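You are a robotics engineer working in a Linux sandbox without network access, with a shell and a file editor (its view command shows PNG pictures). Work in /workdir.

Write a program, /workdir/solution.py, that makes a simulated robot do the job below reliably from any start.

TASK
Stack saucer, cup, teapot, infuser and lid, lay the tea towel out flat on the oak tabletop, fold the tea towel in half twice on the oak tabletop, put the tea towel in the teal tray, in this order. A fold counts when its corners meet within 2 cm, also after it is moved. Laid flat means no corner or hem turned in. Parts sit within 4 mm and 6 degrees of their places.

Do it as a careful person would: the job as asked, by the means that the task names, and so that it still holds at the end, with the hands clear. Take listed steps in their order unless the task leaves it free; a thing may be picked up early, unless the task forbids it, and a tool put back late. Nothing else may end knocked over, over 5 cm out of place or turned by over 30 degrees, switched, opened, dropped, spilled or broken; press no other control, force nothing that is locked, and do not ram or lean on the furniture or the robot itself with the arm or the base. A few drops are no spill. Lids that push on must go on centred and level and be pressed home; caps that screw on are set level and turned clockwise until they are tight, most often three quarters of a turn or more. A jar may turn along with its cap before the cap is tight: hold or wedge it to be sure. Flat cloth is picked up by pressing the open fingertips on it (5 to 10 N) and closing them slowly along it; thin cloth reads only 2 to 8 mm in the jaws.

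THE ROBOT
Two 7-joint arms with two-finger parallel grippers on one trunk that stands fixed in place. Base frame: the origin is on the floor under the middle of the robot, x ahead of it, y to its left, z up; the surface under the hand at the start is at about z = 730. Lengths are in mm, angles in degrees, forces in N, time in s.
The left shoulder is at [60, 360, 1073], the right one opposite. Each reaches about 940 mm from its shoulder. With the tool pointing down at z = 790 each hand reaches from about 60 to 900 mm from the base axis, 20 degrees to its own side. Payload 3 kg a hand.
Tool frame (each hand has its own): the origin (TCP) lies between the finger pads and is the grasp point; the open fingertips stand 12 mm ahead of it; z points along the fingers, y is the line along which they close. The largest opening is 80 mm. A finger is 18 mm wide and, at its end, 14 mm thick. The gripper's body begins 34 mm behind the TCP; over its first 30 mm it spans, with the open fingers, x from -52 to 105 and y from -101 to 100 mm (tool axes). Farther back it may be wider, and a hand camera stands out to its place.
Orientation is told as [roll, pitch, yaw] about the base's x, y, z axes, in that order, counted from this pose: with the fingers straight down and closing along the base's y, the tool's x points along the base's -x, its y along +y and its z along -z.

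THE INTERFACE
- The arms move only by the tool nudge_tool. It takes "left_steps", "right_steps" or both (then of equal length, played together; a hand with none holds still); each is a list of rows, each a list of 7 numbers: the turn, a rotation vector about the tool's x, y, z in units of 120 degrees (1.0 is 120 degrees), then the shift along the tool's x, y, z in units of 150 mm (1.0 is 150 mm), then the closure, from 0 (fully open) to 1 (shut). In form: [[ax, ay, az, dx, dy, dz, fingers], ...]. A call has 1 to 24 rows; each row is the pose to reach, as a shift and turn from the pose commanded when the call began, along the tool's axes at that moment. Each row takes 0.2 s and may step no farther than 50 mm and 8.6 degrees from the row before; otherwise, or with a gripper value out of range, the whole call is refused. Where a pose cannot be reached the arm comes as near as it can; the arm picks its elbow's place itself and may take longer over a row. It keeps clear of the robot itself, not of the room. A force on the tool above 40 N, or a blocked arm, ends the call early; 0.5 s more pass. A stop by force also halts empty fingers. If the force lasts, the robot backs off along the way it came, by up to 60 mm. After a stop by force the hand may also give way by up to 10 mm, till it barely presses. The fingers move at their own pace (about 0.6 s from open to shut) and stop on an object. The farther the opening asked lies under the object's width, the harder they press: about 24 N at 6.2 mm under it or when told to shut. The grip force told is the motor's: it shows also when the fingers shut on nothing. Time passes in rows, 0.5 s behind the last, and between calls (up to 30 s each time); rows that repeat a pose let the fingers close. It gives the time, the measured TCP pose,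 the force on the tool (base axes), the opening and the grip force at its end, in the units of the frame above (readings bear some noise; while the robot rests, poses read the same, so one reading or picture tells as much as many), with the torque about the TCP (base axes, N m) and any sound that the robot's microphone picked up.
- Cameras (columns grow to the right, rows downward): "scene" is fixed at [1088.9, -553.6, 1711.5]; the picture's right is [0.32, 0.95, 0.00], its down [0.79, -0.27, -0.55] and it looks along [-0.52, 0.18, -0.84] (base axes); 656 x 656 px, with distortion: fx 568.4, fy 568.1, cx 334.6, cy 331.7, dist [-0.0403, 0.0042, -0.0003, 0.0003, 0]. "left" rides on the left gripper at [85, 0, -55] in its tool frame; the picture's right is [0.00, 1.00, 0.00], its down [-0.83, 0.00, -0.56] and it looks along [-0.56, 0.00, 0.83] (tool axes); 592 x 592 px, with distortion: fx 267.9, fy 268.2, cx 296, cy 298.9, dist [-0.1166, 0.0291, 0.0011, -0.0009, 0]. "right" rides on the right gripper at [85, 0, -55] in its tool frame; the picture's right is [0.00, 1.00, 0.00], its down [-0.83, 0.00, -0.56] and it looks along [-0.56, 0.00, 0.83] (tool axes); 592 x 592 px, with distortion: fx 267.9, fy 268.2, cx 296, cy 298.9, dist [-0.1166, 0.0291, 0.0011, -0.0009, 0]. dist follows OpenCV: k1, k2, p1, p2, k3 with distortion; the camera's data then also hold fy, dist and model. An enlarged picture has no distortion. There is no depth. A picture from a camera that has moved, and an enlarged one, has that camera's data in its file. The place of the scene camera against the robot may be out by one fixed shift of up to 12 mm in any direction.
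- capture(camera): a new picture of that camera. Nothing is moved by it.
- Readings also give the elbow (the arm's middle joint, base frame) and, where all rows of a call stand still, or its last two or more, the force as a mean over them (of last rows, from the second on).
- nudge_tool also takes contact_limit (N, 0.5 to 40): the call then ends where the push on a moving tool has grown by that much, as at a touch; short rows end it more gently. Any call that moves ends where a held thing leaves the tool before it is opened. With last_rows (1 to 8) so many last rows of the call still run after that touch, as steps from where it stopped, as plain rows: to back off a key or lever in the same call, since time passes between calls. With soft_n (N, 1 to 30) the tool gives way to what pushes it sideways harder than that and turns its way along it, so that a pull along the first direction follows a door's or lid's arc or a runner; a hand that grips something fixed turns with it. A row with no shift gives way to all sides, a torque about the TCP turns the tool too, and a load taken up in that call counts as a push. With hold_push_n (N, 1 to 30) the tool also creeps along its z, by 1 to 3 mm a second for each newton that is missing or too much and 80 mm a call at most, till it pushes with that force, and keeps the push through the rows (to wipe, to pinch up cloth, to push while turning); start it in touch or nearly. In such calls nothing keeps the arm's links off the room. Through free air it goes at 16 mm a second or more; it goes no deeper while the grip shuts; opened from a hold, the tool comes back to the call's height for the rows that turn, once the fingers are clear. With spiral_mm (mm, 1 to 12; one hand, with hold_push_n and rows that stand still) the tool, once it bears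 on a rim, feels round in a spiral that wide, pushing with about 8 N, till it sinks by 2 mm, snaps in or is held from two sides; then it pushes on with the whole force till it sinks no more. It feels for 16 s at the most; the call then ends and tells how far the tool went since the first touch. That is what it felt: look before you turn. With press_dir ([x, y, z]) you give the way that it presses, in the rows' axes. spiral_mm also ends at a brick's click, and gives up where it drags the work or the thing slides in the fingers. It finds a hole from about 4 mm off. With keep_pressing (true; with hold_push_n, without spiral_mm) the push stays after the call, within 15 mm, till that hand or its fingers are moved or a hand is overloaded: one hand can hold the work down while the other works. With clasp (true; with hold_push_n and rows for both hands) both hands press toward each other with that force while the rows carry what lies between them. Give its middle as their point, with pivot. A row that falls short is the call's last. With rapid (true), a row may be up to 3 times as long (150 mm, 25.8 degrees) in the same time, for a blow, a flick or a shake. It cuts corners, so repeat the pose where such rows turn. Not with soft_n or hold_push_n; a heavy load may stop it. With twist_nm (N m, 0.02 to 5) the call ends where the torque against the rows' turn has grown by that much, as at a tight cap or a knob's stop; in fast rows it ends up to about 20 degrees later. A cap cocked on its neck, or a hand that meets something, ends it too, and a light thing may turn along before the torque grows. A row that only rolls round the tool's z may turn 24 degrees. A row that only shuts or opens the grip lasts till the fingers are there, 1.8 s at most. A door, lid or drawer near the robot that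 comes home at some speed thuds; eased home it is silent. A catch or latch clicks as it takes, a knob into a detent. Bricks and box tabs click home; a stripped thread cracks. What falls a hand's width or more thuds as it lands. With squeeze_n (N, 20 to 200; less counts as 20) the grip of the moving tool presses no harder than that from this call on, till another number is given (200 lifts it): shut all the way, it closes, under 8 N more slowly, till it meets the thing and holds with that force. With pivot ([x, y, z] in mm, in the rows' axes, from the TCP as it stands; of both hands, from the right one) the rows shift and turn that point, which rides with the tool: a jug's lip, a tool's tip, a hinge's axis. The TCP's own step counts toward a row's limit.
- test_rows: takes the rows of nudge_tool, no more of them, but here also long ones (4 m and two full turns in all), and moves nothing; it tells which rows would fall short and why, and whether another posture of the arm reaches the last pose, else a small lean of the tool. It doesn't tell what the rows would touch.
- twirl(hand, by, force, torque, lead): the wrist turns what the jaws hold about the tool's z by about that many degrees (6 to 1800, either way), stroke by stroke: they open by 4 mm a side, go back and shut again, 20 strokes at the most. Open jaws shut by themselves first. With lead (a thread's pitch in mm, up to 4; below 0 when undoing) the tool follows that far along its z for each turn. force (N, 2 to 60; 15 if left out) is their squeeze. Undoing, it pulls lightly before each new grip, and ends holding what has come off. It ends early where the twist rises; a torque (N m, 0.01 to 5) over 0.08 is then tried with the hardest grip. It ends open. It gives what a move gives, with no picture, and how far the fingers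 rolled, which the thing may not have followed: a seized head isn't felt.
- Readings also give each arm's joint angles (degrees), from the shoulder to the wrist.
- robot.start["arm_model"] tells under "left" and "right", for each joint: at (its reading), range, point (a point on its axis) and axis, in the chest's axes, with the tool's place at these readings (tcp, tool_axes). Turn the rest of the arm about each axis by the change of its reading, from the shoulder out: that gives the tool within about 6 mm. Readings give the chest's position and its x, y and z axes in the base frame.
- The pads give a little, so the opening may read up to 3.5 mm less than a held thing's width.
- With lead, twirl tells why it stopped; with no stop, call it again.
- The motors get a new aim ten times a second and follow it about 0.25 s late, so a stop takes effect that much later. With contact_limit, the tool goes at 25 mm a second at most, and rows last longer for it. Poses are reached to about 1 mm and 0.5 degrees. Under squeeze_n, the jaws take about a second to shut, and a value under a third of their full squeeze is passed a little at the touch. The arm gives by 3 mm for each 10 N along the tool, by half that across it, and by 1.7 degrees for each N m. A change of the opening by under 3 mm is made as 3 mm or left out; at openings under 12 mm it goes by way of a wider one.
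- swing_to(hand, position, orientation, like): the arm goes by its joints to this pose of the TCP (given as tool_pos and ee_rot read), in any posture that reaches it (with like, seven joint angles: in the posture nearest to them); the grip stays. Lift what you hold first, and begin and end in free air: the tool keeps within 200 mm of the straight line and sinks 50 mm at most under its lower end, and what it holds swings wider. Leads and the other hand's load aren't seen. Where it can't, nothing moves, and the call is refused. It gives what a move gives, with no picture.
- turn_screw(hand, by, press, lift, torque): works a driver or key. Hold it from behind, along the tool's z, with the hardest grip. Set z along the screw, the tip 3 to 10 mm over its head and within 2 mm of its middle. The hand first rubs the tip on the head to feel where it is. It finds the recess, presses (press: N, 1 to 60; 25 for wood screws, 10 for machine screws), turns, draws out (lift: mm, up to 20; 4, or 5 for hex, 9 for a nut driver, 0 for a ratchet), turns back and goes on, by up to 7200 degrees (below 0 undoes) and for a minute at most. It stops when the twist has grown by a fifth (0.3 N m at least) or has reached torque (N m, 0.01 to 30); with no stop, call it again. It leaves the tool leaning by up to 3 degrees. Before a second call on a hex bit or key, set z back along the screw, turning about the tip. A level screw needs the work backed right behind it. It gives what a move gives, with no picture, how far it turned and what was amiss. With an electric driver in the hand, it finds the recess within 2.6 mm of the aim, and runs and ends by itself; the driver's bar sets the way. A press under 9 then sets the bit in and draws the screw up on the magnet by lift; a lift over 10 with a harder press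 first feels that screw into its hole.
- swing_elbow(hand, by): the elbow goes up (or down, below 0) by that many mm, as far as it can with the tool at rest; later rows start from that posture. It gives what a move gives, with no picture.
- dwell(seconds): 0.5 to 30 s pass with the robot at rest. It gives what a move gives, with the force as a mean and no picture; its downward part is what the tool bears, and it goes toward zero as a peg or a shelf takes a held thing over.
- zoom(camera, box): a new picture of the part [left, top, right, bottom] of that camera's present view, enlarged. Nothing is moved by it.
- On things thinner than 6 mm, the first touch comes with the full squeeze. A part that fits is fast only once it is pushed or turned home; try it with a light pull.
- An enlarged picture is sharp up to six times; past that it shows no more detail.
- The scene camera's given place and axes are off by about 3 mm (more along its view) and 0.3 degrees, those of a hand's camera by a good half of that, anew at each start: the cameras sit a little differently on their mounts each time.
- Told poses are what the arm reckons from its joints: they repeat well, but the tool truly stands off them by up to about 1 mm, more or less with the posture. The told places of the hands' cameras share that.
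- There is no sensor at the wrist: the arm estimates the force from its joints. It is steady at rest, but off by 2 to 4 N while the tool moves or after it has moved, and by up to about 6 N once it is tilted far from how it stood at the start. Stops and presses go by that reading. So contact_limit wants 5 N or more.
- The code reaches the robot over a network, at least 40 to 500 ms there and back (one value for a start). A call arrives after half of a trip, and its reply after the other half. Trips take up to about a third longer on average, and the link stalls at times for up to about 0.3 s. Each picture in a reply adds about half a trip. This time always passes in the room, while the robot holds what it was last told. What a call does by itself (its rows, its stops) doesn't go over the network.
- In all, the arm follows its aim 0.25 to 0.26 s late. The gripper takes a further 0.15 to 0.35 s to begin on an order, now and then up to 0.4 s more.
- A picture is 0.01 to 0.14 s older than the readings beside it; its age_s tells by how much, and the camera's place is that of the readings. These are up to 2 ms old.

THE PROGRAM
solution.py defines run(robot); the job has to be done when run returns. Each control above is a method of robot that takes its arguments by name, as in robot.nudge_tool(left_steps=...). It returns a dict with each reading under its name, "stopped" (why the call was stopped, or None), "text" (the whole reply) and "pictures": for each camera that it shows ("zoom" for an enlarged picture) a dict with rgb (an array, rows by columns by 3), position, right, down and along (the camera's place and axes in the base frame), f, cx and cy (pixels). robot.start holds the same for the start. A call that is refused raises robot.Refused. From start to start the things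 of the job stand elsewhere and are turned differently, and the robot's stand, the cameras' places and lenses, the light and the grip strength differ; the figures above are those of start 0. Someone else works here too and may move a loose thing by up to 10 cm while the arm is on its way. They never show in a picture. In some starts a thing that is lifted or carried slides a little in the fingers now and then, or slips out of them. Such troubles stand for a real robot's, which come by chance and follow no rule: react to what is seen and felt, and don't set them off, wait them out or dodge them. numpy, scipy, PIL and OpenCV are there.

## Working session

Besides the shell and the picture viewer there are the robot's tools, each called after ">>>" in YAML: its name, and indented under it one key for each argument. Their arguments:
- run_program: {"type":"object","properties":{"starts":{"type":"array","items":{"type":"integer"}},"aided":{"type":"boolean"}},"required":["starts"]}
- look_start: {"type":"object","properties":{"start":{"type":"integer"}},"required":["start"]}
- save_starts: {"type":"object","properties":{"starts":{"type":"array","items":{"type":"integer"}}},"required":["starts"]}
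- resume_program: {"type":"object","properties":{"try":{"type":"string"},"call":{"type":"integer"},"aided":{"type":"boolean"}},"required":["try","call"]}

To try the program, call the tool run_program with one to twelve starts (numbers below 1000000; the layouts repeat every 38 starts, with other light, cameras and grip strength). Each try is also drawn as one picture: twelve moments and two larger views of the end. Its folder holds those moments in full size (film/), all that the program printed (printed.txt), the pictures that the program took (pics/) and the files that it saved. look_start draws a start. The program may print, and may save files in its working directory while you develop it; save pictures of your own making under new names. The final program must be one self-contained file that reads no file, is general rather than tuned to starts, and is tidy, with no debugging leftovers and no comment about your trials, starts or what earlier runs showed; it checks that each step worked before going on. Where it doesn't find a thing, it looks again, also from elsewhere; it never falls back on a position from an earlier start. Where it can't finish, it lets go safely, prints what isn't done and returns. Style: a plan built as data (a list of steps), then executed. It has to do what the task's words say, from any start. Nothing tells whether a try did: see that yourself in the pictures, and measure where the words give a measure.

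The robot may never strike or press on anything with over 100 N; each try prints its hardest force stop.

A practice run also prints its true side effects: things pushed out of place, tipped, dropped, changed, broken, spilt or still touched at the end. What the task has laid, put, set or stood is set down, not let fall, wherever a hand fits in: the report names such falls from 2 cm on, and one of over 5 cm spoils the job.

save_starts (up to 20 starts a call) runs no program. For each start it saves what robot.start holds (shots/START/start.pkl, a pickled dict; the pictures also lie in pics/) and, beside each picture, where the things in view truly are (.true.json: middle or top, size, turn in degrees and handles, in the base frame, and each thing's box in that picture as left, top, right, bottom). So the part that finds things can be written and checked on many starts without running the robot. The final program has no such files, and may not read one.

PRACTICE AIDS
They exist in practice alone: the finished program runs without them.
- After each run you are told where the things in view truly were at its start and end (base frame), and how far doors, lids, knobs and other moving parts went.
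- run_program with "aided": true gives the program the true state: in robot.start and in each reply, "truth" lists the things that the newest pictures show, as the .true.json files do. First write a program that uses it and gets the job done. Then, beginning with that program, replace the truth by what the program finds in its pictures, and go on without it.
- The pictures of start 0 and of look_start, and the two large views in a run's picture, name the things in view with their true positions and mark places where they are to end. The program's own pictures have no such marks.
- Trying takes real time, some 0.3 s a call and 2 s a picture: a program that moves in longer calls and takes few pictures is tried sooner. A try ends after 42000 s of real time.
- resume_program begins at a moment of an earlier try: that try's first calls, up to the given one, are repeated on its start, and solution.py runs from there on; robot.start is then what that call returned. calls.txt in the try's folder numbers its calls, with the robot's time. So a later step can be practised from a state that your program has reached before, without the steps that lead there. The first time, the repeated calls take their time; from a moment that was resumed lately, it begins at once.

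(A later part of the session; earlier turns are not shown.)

```bash
cd /workdir; cat dev/towel.py | tail -n +331; cat dev/main.py dev/hooks.py dev/dev_main.py
```

```text
    """Moves the keeper so that the other hand can pinch the corner an edge away, drawing that along if need be.

    Gives the corner's new place.
    """
    job.park(other(keeper))
    p, axes = job.rig.aim[keeper]
    places = Frame(p, 0.0).grid(180.0, 180.0, 20.0, 62.0)
    away = at_height(places - corner, 0.0)
    drawn = np.maximum(norm(away) - edge + 32.0, 0.0)
    corners = corner + unit(away) * drawn[..., None]
    stage = {keeper: (places, yaw_of(axes) + wrap(heading(away) - heading(p - corner)))}
    costs = edge_cost(job, keeper, *stage[keeper], corners, 20.0) + norm(places - p) / 8.0 + drawn / 5.0
    costs += lacking(norm(away), edge - 55.0) + lacking(norm(places - p), 70.0, 5.0)
    index = choose(job, "make room at the towel's corner", costs, lambda index: legs_through(job, [candidate(index, costs.shape, stage)]))
    convey(job, [candidate(index, costs.shape, stage)], step=25.0)
    return corners[index]


def free_corners(job, held, places):
    """The corners that lie free near places, given by the lengths of their edges to a held one: (cost, edge, tip)."""
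    tips, found = Outline([job.look(np.mean(list(places.values()), 0), 370.0)], job.table).tips(), []
    note('tips', [job.table.local(x) for x in places.values()], [(job.table.local(tip.point)[:2].astype(int), int(tip.angle), int(min(tip.free, 999))) for tip in tips], 'towel')
    for (edge, place), tip in product(places.items(), tips):
        off = norm(tip.point - place)
        if edge - 130.0 < norm(tip.point - held) < edge + 5.0 and off < 110.0 and abs(tip.angle - 95.0) < 28.0 and tip.free > 57.0:
            found.append((off / 5.0 + abs(tip.angle - 95.0) + lacking(tip.free, 85.0, 2.5) + (edge - TOWEL[1]) / 2.5, edge, tip))
    return sorted(found, key=lambda option: option[0])


def take_next_corner(job, keeper, places):
    """Lets the other hand go and pinches with it a corner next to the keeper's. Gives the length of that edge."""
    hand, grip, cramped = other(keeper), NIP, False
    for _ in range(4):
        lean_away(job, keeper, places[min(places)])
        release(job, [hand] if job.rig.gap[hand] < OPEN else [])
        held = at_height(job.rig.aim[keeper][0], TABLE_Z)
        corners, options = free_corners(job, held, places), []
        if not corners:
            raise Failed("the towel's next corner did not show")
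        for doubt, edge, tip in corners:
            ways = across_line(tip.pinches, tip.point - held) * bool(clear_of_trays(job, tip.point) > 0.0)
            for cost, poses in press_poses(job, hand, ways, grip.gap):
                cost += lifting_cost(job, stage_of({keeper: job.rig.aim[keeper], **poses})) / 2
                options += [(cost + doubt, poses)] * bool(cramped or cost < 110.0)
        try:
            poses = reachable(job, options, grip.gap)
        except Failed:
            _, edge, tip = corners[0]
            places, cramped = {edge: make_room(job, keeper, tip.point, edge)}, True
            continue
        _, edge, tip = min(corners, key=lambda corner: norm(corner[2].point - poses[hand][0]))
        if pinch(job, poses, grip):
            return edge
        places, grip = {edge: tip.point}, WIDE_NIP
    raise Failed("the towel's next corner was not gripped")


def lane(job):
    """The line between the trays, as a place along the table's v, that the towel is best laid along and folded on."""
    vs = np.arange(-120.0, 120.0, 4.0)
    lines = job.table.at(np.linspace(-270.0, 120.0, 14), vs[:, None])
    room = clear_of_trays(job, lines).min(1)
    costs = lacking(room, TOWEL[1] / 2 + 45.0, 20.0) + lacking(room, TOWEL[1] / 2 + 10.0, 1.0)
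    costs += creasing_cost(job, job.table.at(FLAT_AT, vs), np.full_like(vs, job.table.angle + 90.0), TOWEL[1]) / 4.0
    return vs[np.argmin(costs)]


def spread(job, keeper=None):
    """Draws the towel by the two held corners onto the table, and lets them drop just past its near edge.

    If it does not come out in its full width, a corner that was taken in the air may be twisted: it is turned.
    """
    middle = lane(job)
    lays = lays_over(job, np.arange(-342.0, -279.0, 12.0), middle + np.arange(-48.0, 25.0, 12.0), -90.0, 1.0)
    u, v, _ = job.table.local(lays.at(0.0, 0.0)).T
    costs = np.abs(u + 318.0) / 2.0 + np.abs(v - middle) / 2.0
    costs += lacking(clear_of_trays(job, job.table.at(-100.0, v)), TOWEL[1] / 2 + 10.0, 3.0)
    for twist in (0.0, -150.0, 300.0) if keeper else (0.0,):
        lay = best_lay(job, "spread the towel", lays, costs, 235.0, SPREAD, {keeper: twist * job.winding})
        span = hang_taut(job, lay, SPREAD, SHORT_SPAN + 10.0)
        if span > SHORT_SPAN:
            raise Failed("the hands did not have a short edge of the towel")
        note('edge', 'held', keeper, twist * job.winding, [int(wrap(g)) for g in lay.grips])
        convey(job, lay.stages(span - 6.0, SPREAD), step=30.0)
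        job.towel = lay.at(0.0, 200.0)
        width = scene_width(job, Frame(lay.at(0.0, 275.0), job.table.angle))
        note('share', width, 'towel')
        if width > TOWEL[1] - 35.0:
            break
        convey(job, lay.stages(span - 6.0, SPREAD[2::-1]))
        if width < 60.0:
            break
    if width <= TOWEL[1] - 35.0:
        raise Failed("the towel did not open on the table")
    job.winding = 0.0
    apart = lay.stages(span + 60.0, ((-8.0, 48.0),))
    clear = all(job.clearance(*pose, 50.0, job.posts()) > 15.0 for pose in poses_of(apart[0]).values())
    release(job, HANDS, 50.0, apart * clear)


def slide(job, ways, shift, turned=0.0):
    """Presses on the cloth in one of some ways (a cost, the middle, the yaw) and slides it, turning as well."""
    posts, options = job.posts(), []
    for hand in HANDS:
        for cost, poses in press_poses(job, hand, ways, OPEN):
            p, axes = poses[hand]
            final = turn(UP, turned) @ axes
            if abs(wrist_roll(hand, p + shift, yaw_of(final)) - wrist_roll(hand, p, yaw_of(axes)) - turned) < 120.0:
                options.append((cost + pressing_cost(job, hand, p + shift, final, OPEN, posts), poses))
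    poses = reachable(job, options, OPEN)
    (hand, (_, axes)), = poses.items()
    press(job, poses, OPEN, 6.5)
    job.rig.move(hand, (job.rig.aim[hand][0] + shift, turn(UP, turned) @ axes), (), step=13.0, swing=7.0,
                 hold_push_n=6.5, press_dir=[float(x) for x in -axes[2]])
    release(job, [hand], OPEN)


def draw_onto_table(job):
    """Draws the towel by its far end until the near end has come up over the table's edge."""
    outline = see_towel(job)
    note('laid', outline, 'towel')
    u, v, _ = job.table.local(outline.rim).T
    if u.max() < -170.0:
        raise Failed("too little of the towel lay on the table")
    middles = [np.mean([v[band].min(), v[band].max()]) if band.any() else 0.0
               for band in (np.abs(u - u.max() + 60.0) < 30.0, np.abs(u + 240.0) < 20.0)]
    end = np.median(u[(u > u.max() - 90.0) & (np.abs(v - middles[0]) < 60.0) | (u == u.max())])
    skew = np.clip(np.degrees(np.arctan2(middles[0] - middles[1], max(end + 180.0, 150.0))), -10.0, 10.0)
    point = job.table.at(end - 20.0, middles[0])
    goal = job.table.at(FLAT_AT + TOWEL[0] / 2 - 20.0, np.clip(lane(job), middles[0] - 25.0, middles[0] + 25.0))
    note('draw', skew, job.table.local(point), job.table.local(goal))
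    slide(job, [(0.0, point, job.table.angle + skew)], goal - point, -skew)
    job.towel = goal - job.table.u * 180.0


def set_down_cloth(job):
    """Opens the hands, after laying whatever cloth they hold on the free part of the table."""
    holders = sorted((hand for hand in HANDS if job.holds(hand)), key=lambda hand: spare_reach(hand, job.table.at(-100.0, 0.0, 50.0)))
    release(job, [hand for hand in HANDS if hand not in holders[-1:] and job.rig.gap[hand] < OPEN], OPEN)
    for hand in holders[-1:]:
        with suppress(Stuck):
            job.park(other(hand))
        ends = job.table.grid(200.0, 120.0, 20.0)[:, :, None]
        yaws = yaw_of(job.rig.aim[hand][1]) + np.array([0.0, -60.0, 60.0])
        stages = [{hand: (ends + job.table.u * u + UP * h, yaws)} for u, h in ((160.0, 470.0), (150.0, 330.0), (0.0, 35.0))]
        costs = sum(stage_cost(job, stage) for stage in stages) + norm(ends - job.table.at(-150.0, -20.0)) / 5.0
        costs += lacking(clear_of_china(job, ends), 130.0) + lacking(-job.table.outside(TABLE_HALF, ends), 80.0)
        lift = raised(job, [hand], 300.0)

        def legs_of(index):
            return legs_through(job, [lift] + [candidate(index, costs.shape, stage) for stage in stages])

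        with suppress(Failed):
            job.rig.play(legs_of(choose(job, "set the towel down", costs, legs_of)), step=35.0, persist=4)
        job.towel = at_height(job.rig.aim[hand][0], TABLE_Z) + job.table.u * 80.0
        release(job, [hand], OPEN)


def short_edges(outline):
    """Pairs of square corners, with costs, that lie a short edge apart on a towel that is mostly open."""
    pairs = []
    for a, b in combinations(outline.tips(), 2):
        flaws = abs(norm(a.point - b.point) - TOWEL[1]), abs(a.angle - 90.0), abs(b.angle - 90.0)
        depth = abs(np.cross(unit(a.point - b.point), outline.middle - a.point)[2])
        if outline.area > 0.65 * TOWEL.prod() and flaws[0] < 40.0 and max(flaws[1:]) < 22.0 and depth > 145.0:
            pairs.append((sum(flaws) / 2.0, a, b))
    return pairs


def leave_diagonal(job, keeper, lays, costs):
    """From both hands on a diagonal, gets to a short edge, by way of a long one if the other corner lies covered.

    Gives the hand that still has a corner which was taken in the air, if any.
    """
    lay = lay_trailing(job, BY_DIAGONAL, keeper, lays, costs)
    job.winding = winding(keeper, lay.side)
    places = {edge: next_corner(lay, BY_DIAGONAL, hand) for edge, hand in zip(TOWEL, (other(keeper), keeper))}
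    if take_next_corner(job, keeper, places) == TOWEL[1]:
        return keeper
    second, lays, costs = plan_trailing(job, BY_LONG_EDGE, {other(keeper)})
    lay = lay_trailing(job, BY_LONG_EDGE, second, lays, costs)
    take_next_corner(job, second, {TOWEL[1]: next_corner(lay, BY_LONG_EDGE, second)})
    return keeper if second == keeper else None


def take_short_edge(job):
    """From the towel in one hand or both, gets to both holding the ends of a short edge. Gives what leave_diagonal gives."""
    holder = max((hand for hand in HANDS if job.holds(hand)), key=lambda hand: hand in job.cornered)
    for count in range(4):
        taker = other(holder)
        if job.holds(taker):
            hand_over(job, holder)
        else:
            release(job, [taker] if job.rig.gap[taker] < OPEN else [], OPEN)
            job.park(taker)
        if job.rig.twisted(taker):
            job.park(taker)
        length, holder = take_lowest_corner(job, holder, (-70.0, 0.0, 70.0)[job.rounds % 3]), taker
        if length > 410.0 - 10.0 * count:
            keeper, lays, costs = plan_trailing(job, BY_DIAGONAL, job.cornered)
            if keeper in job.cornered or count:
                return leave_diagonal(job, keeper, lays, costs)
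    raise Failed("the towel did not hang open")


def far_edge(job, outline):
    """The same for the far end of a towel that is nearly flat. Spread by that end, it is turned over."""
    frame, size = outline.box(job.table.angle)
    tips = []
    for side in (-1.0, 1.0):
        point = outline.rim[np.argmin(norm(outline.rim - frame.at(size[0] / 2, side * size[1] / 2)))]
        middle = point - frame.u * 30.0 - frame.v * side * 14.0
        tips.append(Tip(point, 90.0, [(abs(skew) / 3.0, middle, frame.angle + 90.0 + skew) for skew in np.arange(-40.0, 41.0, 20.0)]))
    nearly_flat = outline.area > 0.8 * TOWEL.prod() and size[0] > size[1] and norm(tips[0].point - tips[1].point) > 215.0
    return [(0.0, *tips)] * bool(nearly_flat)


def take_far_edge(job):
    """Pinches the far corners of a towel that is nearly flat, after sliding it nearer if they are out of reach."""
    pairs, (frame, _) = far_edge(job, job.outline), job.outline.box(job.table.angle)
    u, v, _ = job.table.local(frame.centre)
    if not pairs or u < FLAT_AT - 40.0:
        return take_two(job, pairs)
    if take_two(job, pairs, 90.0):
        return True
    job.towel = job.table.at(FLAT_AT - 65.0, np.clip(0.0, v - 25.0, v + 25.0))
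    slide(job, [(x / 5.0, frame.at(x - 100.0, 0.0), frame.angle) for x in (0.0, 50.0, 100.0)], job.towel - frame.centre)
    job.outline = see_towel(job)
    return take_two(job, far_edge(job, job.outline))


def open_out(job):
    """One round of getting a short edge into the hands and spreading the towel by it."""
    job.rounds, keeper = job.rounds + 1, None
    if len(job.free_hands()) < 2:
        keeper = take_short_edge(job)
    elif not (job.respread < 2 and take_far_edge(job) or job.respread == 0 and take_two(job, short_edges(job.outline))):
        job.respread = 0
        take_anywhere(job, job.outline)
        keeper = take_short_edge(job)
    spread(job, keeper)
    draw_onto_table(job)


def stroke_out(job, corner, inward, depth):
    """Strokes a corner that is turned up so far outward with shut fingers, and presses it down."""
    start, stroke = corner + inward * (2.0 * depth + 35.0), -inward * (depth + 35.0)
    posts, ways = job.posts(), [(0.0, start, heading(inward) + yaw) for yaw in (0.0, 90.0)]
    poses = reachable(job, [(cost + pressing_cost(job, hand, poses[hand][0] + stroke, poses[hand][1], 0.0, posts), poses)
                            for hand in HANDS for cost, poses in press_poses(job, hand, ways, 0.0)], 0.0)
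    (hand, (p, _)), = poses.items()
    touch_down(job, poses, 0.0)
    job.rig.move(hand, (p + UP * 3.5,), (p + UP * 3.5 + stroke,), step=10.0)
    bear(job, poses, 9.0)
    release(job, [hand], 0.0)


def lies_flat(job, strokes=2):
    """Looks from right above and tells whether the towel lies flat on the tabletop, after stroking out small flaws at corners."""
    job.outline = see_towel(job, closely=True)
    frame, size = job.outline.box(job.table.angle)
    (corners, deepest), blunt = job.outline.dents(frame, size), job.outline.bluntness(frame, size)
    note('flat', job.table.local(frame.centre), frame.angle - job.table.angle, size, corners, deepest, blunt, 'towel')
    on_top = job.table.outside(TABLE_HALF, job.outline.rim).max() < 6.0 and clear_of_trays(job, job.outline.rim).min() > -6.0
    if not on_top or np.any(size < TOWEL - 6.0) or corners.max() > 40.0:
        return False
    flaws = np.flatnonzero((blunt > 12.0) | (corners > 18.0))
    if not (strokes and len(flaws)):
        return not len(flaws) and deepest < 13.0
    for i in flaws:
        signs = np.array(list(product((-1.0, 1.0), repeat=2))[i])
        with suppress(Stuck):
            stroke_out(job, frame.at(*signs * size / 2), unit(frame.centre - frame.at(*signs)), corners[i] + 3.0); miss(job, 'stroked')
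    return lies_flat(job, strokes - 1)


def lay_flat(job):
    """Opens the towel out once, from however it lies or hangs, and checks it."""
    stuck = sum(isinstance(failure, Stuck) for failure in job.failures[-2:]) == 2
    if stuck or len(job.failures) > 3 or job.crease is not None:
        job.crease = None
        set_down_cloth(job)
    if len(job.free_hands()) == 2:
        job.failures.clear()
        release(job, [hand for hand in HANDS if job.rig.gap[hand] < OPEN], OPEN)
        job.outline = job.outline or see_towel(job)
    open_out(job)
    if not lies_flat(job):
        raise Failed("a corner or hem of the towel is turned in")


# ---------------------------------------------------------------- the plan

@dataclass
class Step:
    """What is to be done, by which action, how often it may be tried, and how many steps to go back if it fails."""
    what: str
    action: object
    tries: int
    back: int = 0


PLAN = [
    Step("find the table and the things on it", survey, 2),
    Step("stand the cup on the saucer", partial(stack, part=CUP, base=SAUCER), 4),
    Step("stand the teapot on the cup", partial(stack, part=TEAPOT, base=CUP), 4),
    Step("put the infuser in the teapot", partial(stack, part=INFUSER, base=TEAPOT), 4),
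    Step("put the lid on the infuser", partial(stack, part=LID, base=INFUSER), 4),
    Step("find where the teal tray leaves room", see_tray, 1),
    Step("lay the tea towel out flat", lay_flat, 16),
    Step("fold the tea towel in half", fold_across, 5, back=1),
    Step("fold the tea towel in half again", fold_again, 4, back=2),
    Step("put the tea towel in the teal tray", put_away, 3, back=3),
]


def leave(job):
    """Sets down whatever the hands still hold and takes them clear."""
    for action in (set_down_cloth, lambda job: job.park("left"), lambda job: job.park("right")):
        try:
            action(job)
        except (Failed, job.rig.robot.Refused) as failure:
            print("While leaving:", failure)


def run(robot):
    job, index, tries = Job(robot), 0, [0] * len(PLAN)
    begin(job)
    while index < len(PLAN) and tries[index] < PLAN[index].tries and go_on(job, PLAN[index]):
        step = PLAN[index]
        tries[index] += 1
        try:
            step.action(job)
            index = again(job, index + 1, tries)
        except Exception as failure:
            note('FAILED', step.what, failure, job.rig.reading['time_s']); crash(failure)
            job.failures.append(failure)
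            if isinstance(failure, Lost):
                break
            index -= step.back
    leave(job)
    for step in PLAN[index:]:
        print("Not done:", step.what)

WALL = time.time()
CAP = [55, 75]
CYCLE = [0]
LOOP = True
def begin(job): JOB.append(job); vary()
def go_on(job, step):
    note('STEP', step.what, job.rig.reading['time_s'], int(time.time() - WALL))
    return time.time() - WALL < CAP[step.action is not lay_flat] * 60
def study(job):
    frame, size = job.outline.box(job.crease)
    if size[0] > 170 or job.tray.outside(TRAY_HALF, frame.centre) < 0 or 'Mock' in str(type(job.rig.robot)) or STUDIED[0] == CYCLE[0] * 100 + job.rounds: return
    STUDIED[0] = CYCLE[0] * 100 + job.rounds; keep = job.outline
    C = np.array(truth(job.rig, 'tea towel')['own_corners'], float).mean(0); side = np.sign(frame.local(C)[1]); corner = frame.at(-size[0] / 2 + 6, side * (size[1] / 2 - 3), 4.0)
    for name, out in STUDY_VIEWS:
        out = unit(frame.u * out[0] + frame.v * side * out[1]); posts = job.posts(); options = []
        for hand, skew, lean, far in product(HANDS, (0.0, -15.0, 15.0), (0.0, 10.0, 20.0), (70.0, 100.0)):
            way = turn(UP, skew) @ out; axes = tool_axes(heading(-way), lean); p = at_height(corner + way * far, TABLE_Z + 32.0)
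            options.append((job.pose_cost(hand, p, axes, OPEN, posts) + forearm_cost(job, posed_balls(hand, p, axes)) + abs(skew) + abs(lean - 10) / 2 + far / 10, hand, p, axes))
        try: hand = job.go_to_best([o for o in options if o[0] < 150])
        except Failed: note('no study', name); continue
        job.rig.robot.start['pictures'].setdefault(hand, job.rig.call('capture', camera=hand)['pictures'][hand]) if hand not in job.rig.robot.start['pictures'] else None
        job.rig.zoom(hand, corner, 40.0); note('STUDY', name, hand, NCALL[0], corner)
        job.rig.move(hand, (job.rig.aim[hand][0] + UP * 80.0,))
    job.outline = keep
STUDIED = [-1]
STUDY_VIEWS = [('hem', (0, 1)), ('edge', (-1, 0))]
def crash(failure):
    if not isinstance(failure, Failed):
        import traceback; log(traceback.format_exc())
def vary():
    global SECOND_FOLD
    b = (START + CYCLE[0]) % 2
    SECOND_FOLD = replace(SECOND_FOLD, tilt=58.0 if b else 42.0)
    note('VARIANT', 'AB'[b])
def peek(job, way):
    if way.pinching is pinch_single: miss(job, 'hang1')
    if way.pinching is pinch_double and 'Mock' not in str(type(job.rig.robot)):
        C = np.array(truth(job.rig, 'tea towel')['own_corners'], float).mean(0)
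        hem = min(HANDS, key=lambda h: norm(job.rig.pose(h)[0] - C)); job.rig.capture(hem); note('peek', hem); miss(job, 'hang', heading(job.rig.aim['right'][0] - job.rig.aim['left'][0]))
def again(job, index, tries):
    if index == len(PLAN) and LOOP and START >= 0:
        note('DONE', job.rig.reading['time_s']); CYCLE[0] += 1; vary(); tries[:] = [0] * len(PLAN)
        return 6
    return index

_run = run
def run(robot):
    try: _run(robot)
    except Exception:
        import traceback; log(traceback.format_exc())
```

```bash
cd /workdir; cat dev/dbg.py dev/poses.py dev/e46.py dev/e50.py; cat /tmp/tr.py /tmp/jaw.py /tmp/full.py
```

```text
# ---- development only
import os, pickle, re, sys
START = int(re.search(r'start(\d+)', os.getcwd()).group(1)) if re.search(r'start(\d+)', os.getcwd()) else -1
LOG = open('log.txt', 'a', buffering=1) if START >= 0 else sys.stdout
TRUTH = {}
JOB = []
NCALL = [0]
def log(*a): print(*a, file=LOG)
def r1(v): return np.round(np.asarray(v, float), 1).tolist()
STD = ('time_s', 'left_', 'right_', 'chest', 'left joints', 'right joints')
_call = Rig.call
def _logged(self, control, **kw):
    t = time.time()
    if not TRUTH:
        for th in self.robot.start.get('truth') or []: TRUTH[th['name']] = th
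    rep = _call(self, control, **kw); NCALL[0] += 1
    for th in rep.get('truth') or []: TRUTH[th['name']] = th
    s = '#%d %s' % (NCALL[0], control)
    if control in ('nudge_tool', 'swing_to', 'dwell'):
        for h in HANDS:
            if h+'_steps' in kw or kw.get('hand') == h:
                s += ' %s[%d] %s %s F%s w%.1f/%.0f' % (h[0].upper(), len(kw.get(h+'_steps', [])), rep[h+'_tool_pos'], rep[h+'_ee_rot'], rep.get(h+'_mean force', rep[h+'_wrist_force']), rep[h+'_width'], rep[h+'_finger_force'])
                if len(kw.get(h+'_steps', [])) > 6 or control == 'swing_to': s += ' q' + str(np.round(rep[h+'_joint angles']).astype(int).tolist()).replace(' ', '')
        s += ' t=%s' % rep['time_s']
    else: s += ' %s' % kw.get('camera', '')
    if control == 'test_rows' and not any('would fall' in k for k in rep): return rep
    if control in ('capture', 'zoom'):
        pic = list(rep['pictures'].values())[0]
        os.makedirs('shots', exist_ok=True)
        cv2.imwrite('shots/%03d.png' % NCALL[0], np.asarray(pic['rgb'])[..., ::-1])
        pickle.dump(dict(pic={k: v for k, v in pic.items() if k != 'rgb'}, truth=dict(TRUTH), camera=kw['camera'], control=control,
                         cast=self.cast.get(kw['camera']), reading={k: v for k, v in self.reading.items() if k not in ('pictures', 'text', 'truth', 'arm_model')}), open('shots/%03d.pkl' % NCALL[0], 'wb'))
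    extra = [l for l in rep.get('text', '').split('\n') if l and not l.startswith(STD)] if control not in ('capture', 'zoom') else []
    log(s, 'real=%.0f' % (time.time()-t), ('STOP ' + str(rep['stopped'])) if rep.get('stopped') else '', *[e for e in extra if e != rep.get('stopped')])
    return rep
Rig.call = _logged
def truth(rig, name):
    if not TRUTH:
        for th in rig.robot.start.get('truth') or []: TRUTH[th['name']] = th
    return TRUTH[name]
def corners(rig, say=True):
    t = truth(rig, 'tea towel'); C = np.array(t['own_corners'])
    if say: log('   towel', C.astype(int).tolist(), t['lies_open'], t['top_z'], 'sides', [int(norm(C[i]-C[(i+1) % 4])) for i in range(4)])
    return C

NAMES = dict(saucer='blue-rimmed saucer', cup='wide teacup', teapot='little teapot', infuser='tea infuser', lid='teapot lid')
def fmt(a):
    if isinstance(a, Part):
        t = TRUTH.get(NAMES[a.name])
        if not t: return a.name
        c = np.array(t['centre'], float)-(14*bearing(t['yaw']) if a is CUP else 0)
        return '%s[true %s y%d t%d]' % (a.name, r1(c), t['yaw'], t['tilt'])
    if isinstance(a, Placing): return 'foot%s tilt%s h%.0f' % (r1(a.foot), r1(np.degrees(a.axis[:2])), a.handle)
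    if isinstance(a, Frame): return 'frame%s %.1f' % (r1(a.centre[:2]), a.angle)
    if isinstance(a, View): return ''
    if isinstance(a, Outline): return 'outline(%.0f%% sure %.2f)' % (a.area/TOWEL.prod()*100, a.sure.mean())
    if isinstance(a, str) and a == 'towel':
        t = TRUTH.get('tea towel')
        if not t or not JOB or not JOB[0].table: return a
        return 'TRUE%s %s' % (str([np.round(JOB[0].table.local(c)).astype(int).tolist() for c in t['own_corners']]).replace(' ', ''), t['lies_open'])
    if isinstance(a, str) and a == 'low' and 'tea towel' in TRUTH:
        C = np.array(TRUTH['tea towel']['own_corners']); i = np.argsort(C[:, 2]); return 'LOW%d%s next+%d' % (i[0], str(C[i[0]].astype(int).tolist()).replace(' ', ''), C[i[1], 2] - C[i[0], 2])
    if isinstance(a, str) and a == 'held' and 'tea towel' in TRUTH:
        C = np.array(TRUTH['tea towel']['own_corners']); rig = JOB[0].rig
        return ' '.join('%s:c%d@%d' % (h[0], np.argmin(norm(C - rig.pose(h)[0])), norm(C - rig.pose(h)[0]).min()) for h in HANDS) + ' sides' + str([int(norm(C[i] - C[(i + 1) % 4])) for i in range(4)]).replace(' ', '')
    if isinstance(a, (float, np.floating)): return '%.2f' % a
    if isinstance(a, np.ndarray): return str(r1(a))
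    if isinstance(a, (tuple, list)): return '(' + ' '.join(fmt(x) for x in a) + ')'
    return str(a)
def note(*a): log('   >', *[fmt(x) for x in a])
POSES = {0: ([561.0, -400.0], 0.0, [493.0, -701.0], -2.0), 1: ([711.0, -50.0], 0.0, [643.0, -353.0], -1.0), 2: ([644.0, 78.0], 45.0, [783.0, -198.0], 47.0), 3: ([611.0, -50.0], 0.0, [537.0, -345.0], -3.0), 4: ([611.0, -400.0], 0.0, [490.0, -695.0], -5.0), 5: ([611.0, -400.0], 0.0, [543.0, -700.0], 1.0), 6: ([611.0, -50.0], 0.0, [524.0, -345.0], 5.0), 7: ([661.0, 0.0], 0.0, [622.0, -304.0], -3.0), 8: ([561.0, -400.0], 0.0, [475.0, -712.0], 0.0), 9: ([680.0, 43.0], 45.0, [825.0, -234.0], 46.0), 10: ([644.0, 149.0], 45.0, [824.0, -87.0], 46.0), 11: ([711.0, -50.0], 0.0, [607.0, -350.0], 1.0), 12: ([680.0, 114.0], 45.0, [817.0, -166.0], 43.0), 13: ([680.0, 43.0], 45.0, [823.0, -226.0], 47.0), 14: ([680.0, 43.0], 45.0, [812.0, -248.0], 42.0), 15: ([611.0, -50.0], 0.0, [533.0, -353.0], -3.0), 16: ([611.0, -50.0], 0.0, [519.0, -351.0], 0.0), 17: ([661.0, 0.0], 0.0, [623.0, -301.0], -2.0), 18: ([680.0, 43.0], 45.0, [851.0, -217.0], 45.0), 19: ([611.0, -50.0], 0.0, [524.0, -347.0], -5.0), 20: ([680.0, 114.0], 45.0, [836.0, -144.0], 42.0), 21: ([611.0, -50.0], 0.0, [521.0, -358.0], -2.0), 22: ([680.0, 43.0], 45.0, [845.0, -197.0], 46.0), 23: ([680.0, 43.0], 45.0, [839.0, -238.0], 45.0), 24: ([680.0, 43.0], 45.0, [853.0, -209.0], 47.0), 25: ([611.0, -50.0], 0.0, [498.0, -354.0], -1.0), 26: ([511.0, -50.0], 0.0, [436.0, -351.0], 0.0), 27: ([511.0, -50.0], 0.0, [438.0, -351.0], 1.0), 28: ([661.0, 0.0], 0.0, [580.0, -306.0], -3.0), 29: ([644.0, 78.0], 45.0, [803.0, -178.0], 40.0), 30: ([680.0, 43.0], 45.0, [847.0, -207.0], 40.0), 31: ([680.0, 43.0], 45.0, [829.0, -221.0], 45.0), 32: ([511.0, -350.0], 0.0, [416.0, -652.0], 4.0), 33: ([661.0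, 0.0], 0.0, [557.0, -295.0], -6.0), 34: ([644.0, 78.0], 45.0, [787.0, -205.0], 49.0), 35: ([611.0, -50.0], 0.0, [560.0, -340.0], -3.0), 36: ([680.0, 43.0], 45.0, [845.0, -198.0], 46.0), 37: ([680.0, 43.0], 45.0, [828.0, -227.0], 40.0)}

def setup(job):
    c, a, b, ba = POSES[START % 38]; job.table = tb = Frame((*c, 0), a)
    job.tray = Frame((*b, 0), ba) if b else Frame(tb.at(-80, -300), a)
    job.tea_tray = Frame(tb.at(-71, 278), tb.angle); z = 4.
    for p in PARTS: job.placings[p] = Placing(tb.at(-176, 230, z), UP, tb.angle); z += p.seat
    job.placings[SAUCER] = Placing(tb.at(-176, 230, 4.), UP); job.towel = tb.at(-80, -20)
def true_outline(job):
    C = np.array(truth(job.rig, 'tea towel')['own_corners'], float); o = Outline.__new__(Outline)
    if np.cross(C[1] - C[0], C[2] - C[1])[2] < 0: C = C[::-1]
    o.rim = np.vstack([np.linspace(C[i], C[(i + 1) % 4], int(norm(C[i] - C[(i + 1) % 4]) / 2), endpoint=False) for i in range(4)]); o.middle = C.mean(0)
    return o
def miss(job, what, angle=None):
    C = np.array(truth(job.rig, 'tea towel')['own_corners'], float)
    if START >= 0 and 'scene' in job.rig.robot.start['pictures'] and 'Mock' not in str(type(job.rig.robot)):
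        x, y = np.clip(View(job.rig.robot.start['pictures']['scene']).project(np.array(truth(job.rig, 'tea towel')['centre'], float)), 85, 570)
        job.rig.call('zoom', camera='scene', box=[int(x - 80), int(y - 80), int(x + 80), int(y + 80)])
    if angle is None: angle = job.table.angle if job.crease is None else job.crease
    L = Frame(C.mean(0), angle).local(C); f = lambda v: str(np.round(v).astype(int).tolist()).replace(' ', '')
    D = [norm(C[i] - C[j]) for i, j in ((0, 3), (1, 2), (0, 1), (3, 2), (0, 2), (1, 3))]
    log('   > MISS', what, f(L), 'f1', f(D[:2]), 'max', int(max(D)), 'top', int(truth(job.rig, 'tea towel').get('top_z', 0) - 730), 'w', [job.rig.width(h) for h in HANDS if job.holds(h)], 't', job.rig.reading['time_s'])

def run(robot):
    try:
        job = Job(robot); JOB.append(job); setup(job); rig = job.rig
        rig.gap = dict(left=54.0, right=54.0)
        C = np.array(truth(rig, 'tea towel')['own_corners'], float).mean(0)
        hem, cre = sorted(HANDS, key=lambda h: norm(rig.aim[h][0] - C))
        job.crease = heading(rig.aim[cre][0] - rig.aim[hem][0]); job.towel = at_height((rig.aim[cre][0] + rig.aim[hem][0]) / 2, TABLE_Z)
        job.outline = see_towel(job, closely=True)
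        fold_again(job); put_away(job); note('DONE')
    except Exception:
        import traceback; log(traceback.format_exc())

RNG = np.random.default_rng(START + 7)
CAP[:] = [42, 52]
MODES = dict(a=(76, 18, 10), b=(76, 0, 0), c=(70, 9, 3), d=(46, 0, 0), e=(62, 0, 0))
TOP = [0]
def geo(job):
    t = truth(job.rig, 'tea towel'); C = np.array(t['own_corners'], float)
    v = unit(at_height(C[1] + C[2] - C[0] - C[3], 0.0)); u = np.cross(v, UP); u *= np.sign(u @ (np.array(t['centre']) - C.mean(0)))
    return C, u, v
def trials(job, count=6):
    rig = job.rig
    if CYCLE[0] % 2: return
    bring_within_reach(job, 60.0)
    C, u, v = geo(job); order = [0, 1, 3, 2] if C[:2, 2].sum() > C[2:, 2].sum() else [3, 2, 0, 1]; TOP[0] = order[0]
    for n in range(count):
        if time.time() - WALL > 50 * 60: return
        rig.call('capture', camera='scene'); C, u, v = geo(job); mid = at_height(C.mean(0), TABLE_Z)
        def state(what):
            L = (np.array(truth(rig, 'tea towel')['own_corners'], float)[order] - mid)
            return '%s O%4d%4d I%4d%4d' % (what, *np.round(L @ v))
        U = (C[order] - mid) @ u; V = (C[order] - mid) @ v
        if min(V[1] - V[0], V[3] - V[2]) < 252 or np.ptp(U) > 25 or max(abs(V[0] - V[2]), abs(V[1] - V[3])) > 22: note('TRIAL spoiled', state('pre'), U); return
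        mode = list(MODES)[RNG.integers(len(MODES))]; gap, narrow, rise = map(float, MODES[mode])
        inset, push, bias = [15.0, 24.0, 33.0, 44.0][RNG.integers(4)], [5.0, 9.0, 15.0][RNG.integers(3)], RNG.uniform(-5, 5)
        point = mid + u * (max(U[:2].mean(), U[2:].mean()) + inset) + v * bias
        options = [(cost + 40.0 * (poses[hand][1][:, 0] @ u > 0), poses) for hand in HANDS for cost, poses in press_poses(job, hand, [(0.0, point, heading(u))], 76.0)]
        poses = reachable(job, options, 76.0); (hand, (p0, axes)), = poses.items(); s = [state('pre')]
        w = lambda: ' w%.1f/%d' % (rig.width(hand), rig.reading[hand + '_finger_force'])
        touch_down(job, poses, gap); bear(job, [hand], push, max(narrow, 0.01)); s.append(state('gath') + w())
        if narrow:
            rig.settle(hand); p = rig.aim[hand][0] + UP * rise
            rig.play([{hand: (p + UP * 0.4 * np.clip(rig.force(hand)[2], 0, push),), 'rows': 2}]); rig.settle(hand)
            rig.play([{hand: (p,)}, {hand: (None, None, 0.0), 'rows': 3}, {hand: ()}], persist=2)
        else:
            rig.gap[hand] = 0.0; rig.settle(hand)
        s.append(state('shut') + w())
        rig.play([{hand: (p0 + UP * (rise + 52.0),), 'rows': 5}, {hand: (), 'rows': 2}], persist=2); s.append(state('lift') + w())
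        rig.zoom(hand, rig.pose(hand)[0] + axes[:, 2] * 4.0 + axes[:, 0] * 10.0, 34.0)
        log('   > TRIAL', n, mode, 'in %d push %d bias %.1f lean %d du %.0f' % (inset, push, bias, np.degrees(np.arccos(-axes[2, 2] * 0.99999)), U[:2].mean() - U[2:].mean()), '#%d' % NCALL[0], ' | '.join(s))
        rig.play([{hand: (p0 + UP * 8.0,)}], step=15.0, persist=2); rig.play([{hand: (None, None, 18.0)}])
        bear(job, [hand], 6.0, 80.0); release(job, [hand], OPEN)
        flatten(job)
    job.towel = at_height(np.array(truth(rig, 'tea towel')['centre'], float), TABLE_Z)
def flatten(job):
    rig = job.rig; C, u, v = geo(job)
    V = (C - C.mean(0)) @ v; sides = [at_height(C[i].mean(0), TABLE_Z) for i in ([0, 3], [1, 2])]
    ends = [sides[0] + v * (16.0 + np.ptp(V[[0, 3]]) / 2) + u * 45.0, sides[1] - v * (16.0 + np.ptp(V[[1, 2]]) / 2) + u * 45.0]
    O, I = ([0, 1], [3, 2]) if TOP[0] == 0 else ([3, 2], [0, 1]); spanO, spanI = V[O[1]] - V[O[0]], V[I[1]] - V[I[0]]
    lack = 275.0 - spanO; slip = -1 if V[O[0]] - V[I[0]] > V[I[1]] - V[O[1]] else 1; first = max(275.0 - max(spanO, spanI), 0.0) / 2
    ways = [[(abs(yaw) / 10.0, e, heading(v) + yaw) for yaw in (0.0, 30.0, -30.0)] for e in ends]
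    options = [x for order in (ways, ways[::-1]) for x in press_pairs(job, dict(zip(HANDS, order)), 0.0)]
    try: poses = reachable(job, [x for x in options if x[0] < 400], 0.0)
    except Stuck:
        note('one hand')
        for e, side in zip(ends, (-1, 1)): slide(job, [(0.0, e - v * side * 4.0, heading(v))], v * side * (lack / 2 + 35.0)); ends[1] = at_height(geo(job)[0][[1, 2]].mean(0), TABLE_Z) - v * 18.0 + u * 45.0
        return
    touch_down(job, poses, 0.0); bear(job, poses, 6.0)
    for hand, (p, axes) in sorted(poses.items(), key=lambda x: slip * (x[1][0] @ v)):
        side = np.sign((p - C.mean(0)) @ v)
        rig.move(hand, (rig.aim[hand][0] + v * side * (lack - first if side == slip else first),), (), (), step=12.0, hold_push_n=5.0 if side == slip else 13.0, press_dir=[float(x) for x in -axes[2]])
    release(job, HANDS, 20.0)
def last_fold(job):
    global SECOND_FOLD
    job.towel = at_height(np.array(truth(job.rig, 'tea towel')['centre'], float), TABLE_Z); job.crease = heading(geo(job)[1]); job.outline = see_towel(job, closely=True)
    SECOND_FOLD = replace(SECOND_FOLD, pinching=pinch_pressed, insets=(32.0, 19.0), path=fold_path(110.0, 85.0), tilt=40.0)
    fold_again(job)
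def pinch_pressed(job, poses):
    touch_down(job, poses, 62.0); bear(job, poses, 9.0, 0.01); job.rig.gap.update(left=0.0, right=0.0); job.rig.settle(*HANDS)
def safely(action):
    def step(job):
        try: action(job)
        except Exception as failure: note('FAILED', 'trials', failure); crash(failure); release(job, HANDS, OPEN)
    return step
STUDY_VIEWS[:] = [('edge', (-1, 0)), ('diag', (-1, 0.8))]
def counted(job):
    try: last_fold(job)
    finally: CYCLE[0] += 1
PLAN[:] = [PLAN[0], PLAN[5], replace(PLAN[6], tries=99), replace(PLAN[7], tries=99), Step('trials', safely(trials), 99), Step('fold 2', counted, 99, back=3)]
def again(job, index, tries):
    if index == len(PLAN): tries[:] = [0] * len(PLAN); return 2
    return index
_whole = run
def run(robot):
    if robot.start['time_s'] < 5: return _whole(robot)
    try:
        job = Job(robot); JOB.append(job); setup(job); rig = job.rig
        rig.gap = dict(left=54.0, right=54.0); robot.start['pictures'].update({h: rig.call('capture', camera=h)['pictures'][h] for h in HANDS})
        job.crease = heading(geo(job)[1]); job.towel = at_height(np.array(truth(rig, 'tea towel')['centre'], float), TABLE_Z)
        job.outline = see_towel(job)
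        trials(job, 2); log(geo(job)[0])
    except Exception:
        import traceback; log(traceback.format_exc())
import re,sys,glob,numpy as np
rows=[]
for f in sorted(glob.glob('/workdir/runs/%s_*/log.txt'%sys.argv[1])):
    for l in open(f):
        m=re.match(r'   > TRIAL (\d) (\w) in (\d+) push (\d+) bias (\S+) lean (\d+) du (\S+) #(\d+) (.*)',l)
        if not m: continue
        st=[]
        for p in m[9].split('|'):
            x=re.search(r'O(.{4})(.{4}) I(.{4})(.{4})(?: w(\S+)/(\d+))?',p); st.append([float(v) if v else 0 for v in x.groups()])
        st=np.array(st); d=lambda k:((st[k,0]-st[k,2])-(st[0,0]-st[0,2]),(st[k,3]-st[k,1])-(st[0,3]-st[0,1]))
        rows.append((m[2],int(m[3]),int(m[4]),'%s n%s #%s bias %s lean %s du %s off %d,%d | gath %3d %3d | shut %3d %3d w%.1f/%d | lift %3d %3d  Ospan %d'%(f[-11:-8],m[1],m[8],m[5],m[6],m[7],st[0,0]-st[0,2],st[0,3]-st[0,1],*d(1),*d(2),st[2,4],st[2,5],*d(3),st[3,1]-st[3,0])))
for r in sorted(rows): print(*r)
import sys,cv2,numpy as np,glob
ims=[]
for a in sys.argv[2:]:
    r,n=a.split(':'); f=glob.glob('/workdir/runs/%s*/shots/%03d.png'%(r,int(n)))[0]
    im=cv2.imread(f)[215:500,116:476]; im=cv2.resize(im,None,fx=1.1,fy=1.1,interpolation=cv2.INTER_CUBIC); im=np.clip(255*(im/255.)**0.7,0,255).astype(np.uint8); cv2.putText(im,a,(4,16),0,0.5,(0,0,255),1); ims.append(im)
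c=int(sys.argv[1]); ims+=[np.zeros_like(ims[0])]*(-len(ims)%c)
cv2.imwrite('/workdir/view/a.png',np.vstack([np.hstack(ims[i:i+c]) for i in range(0,len(ims),c)]))
import sys,cv2,numpy as np
cols,size,run=int(sys.argv[1]),int(sys.argv[2]),sys.argv[3]; ims=[]
for n in sys.argv[4:]:
    im=cv2.resize(cv2.imread('/workdir/runs/%s/shots/%03d.png'%(run,int(n))),(size,size),interpolation=cv2.INTER_AREA); cv2.putText(im,n,(4,16),0,0.5,(0,0,255),1); ims.append(im)
ims+=[np.zeros_like(ims[0])]*(-len(ims)%cols)
cv2.imwrite('/workdir/view/a.png',np.vstack([np.hstack(ims[i:i+cols]) for i in range(0,len(ims),cols)]))
```

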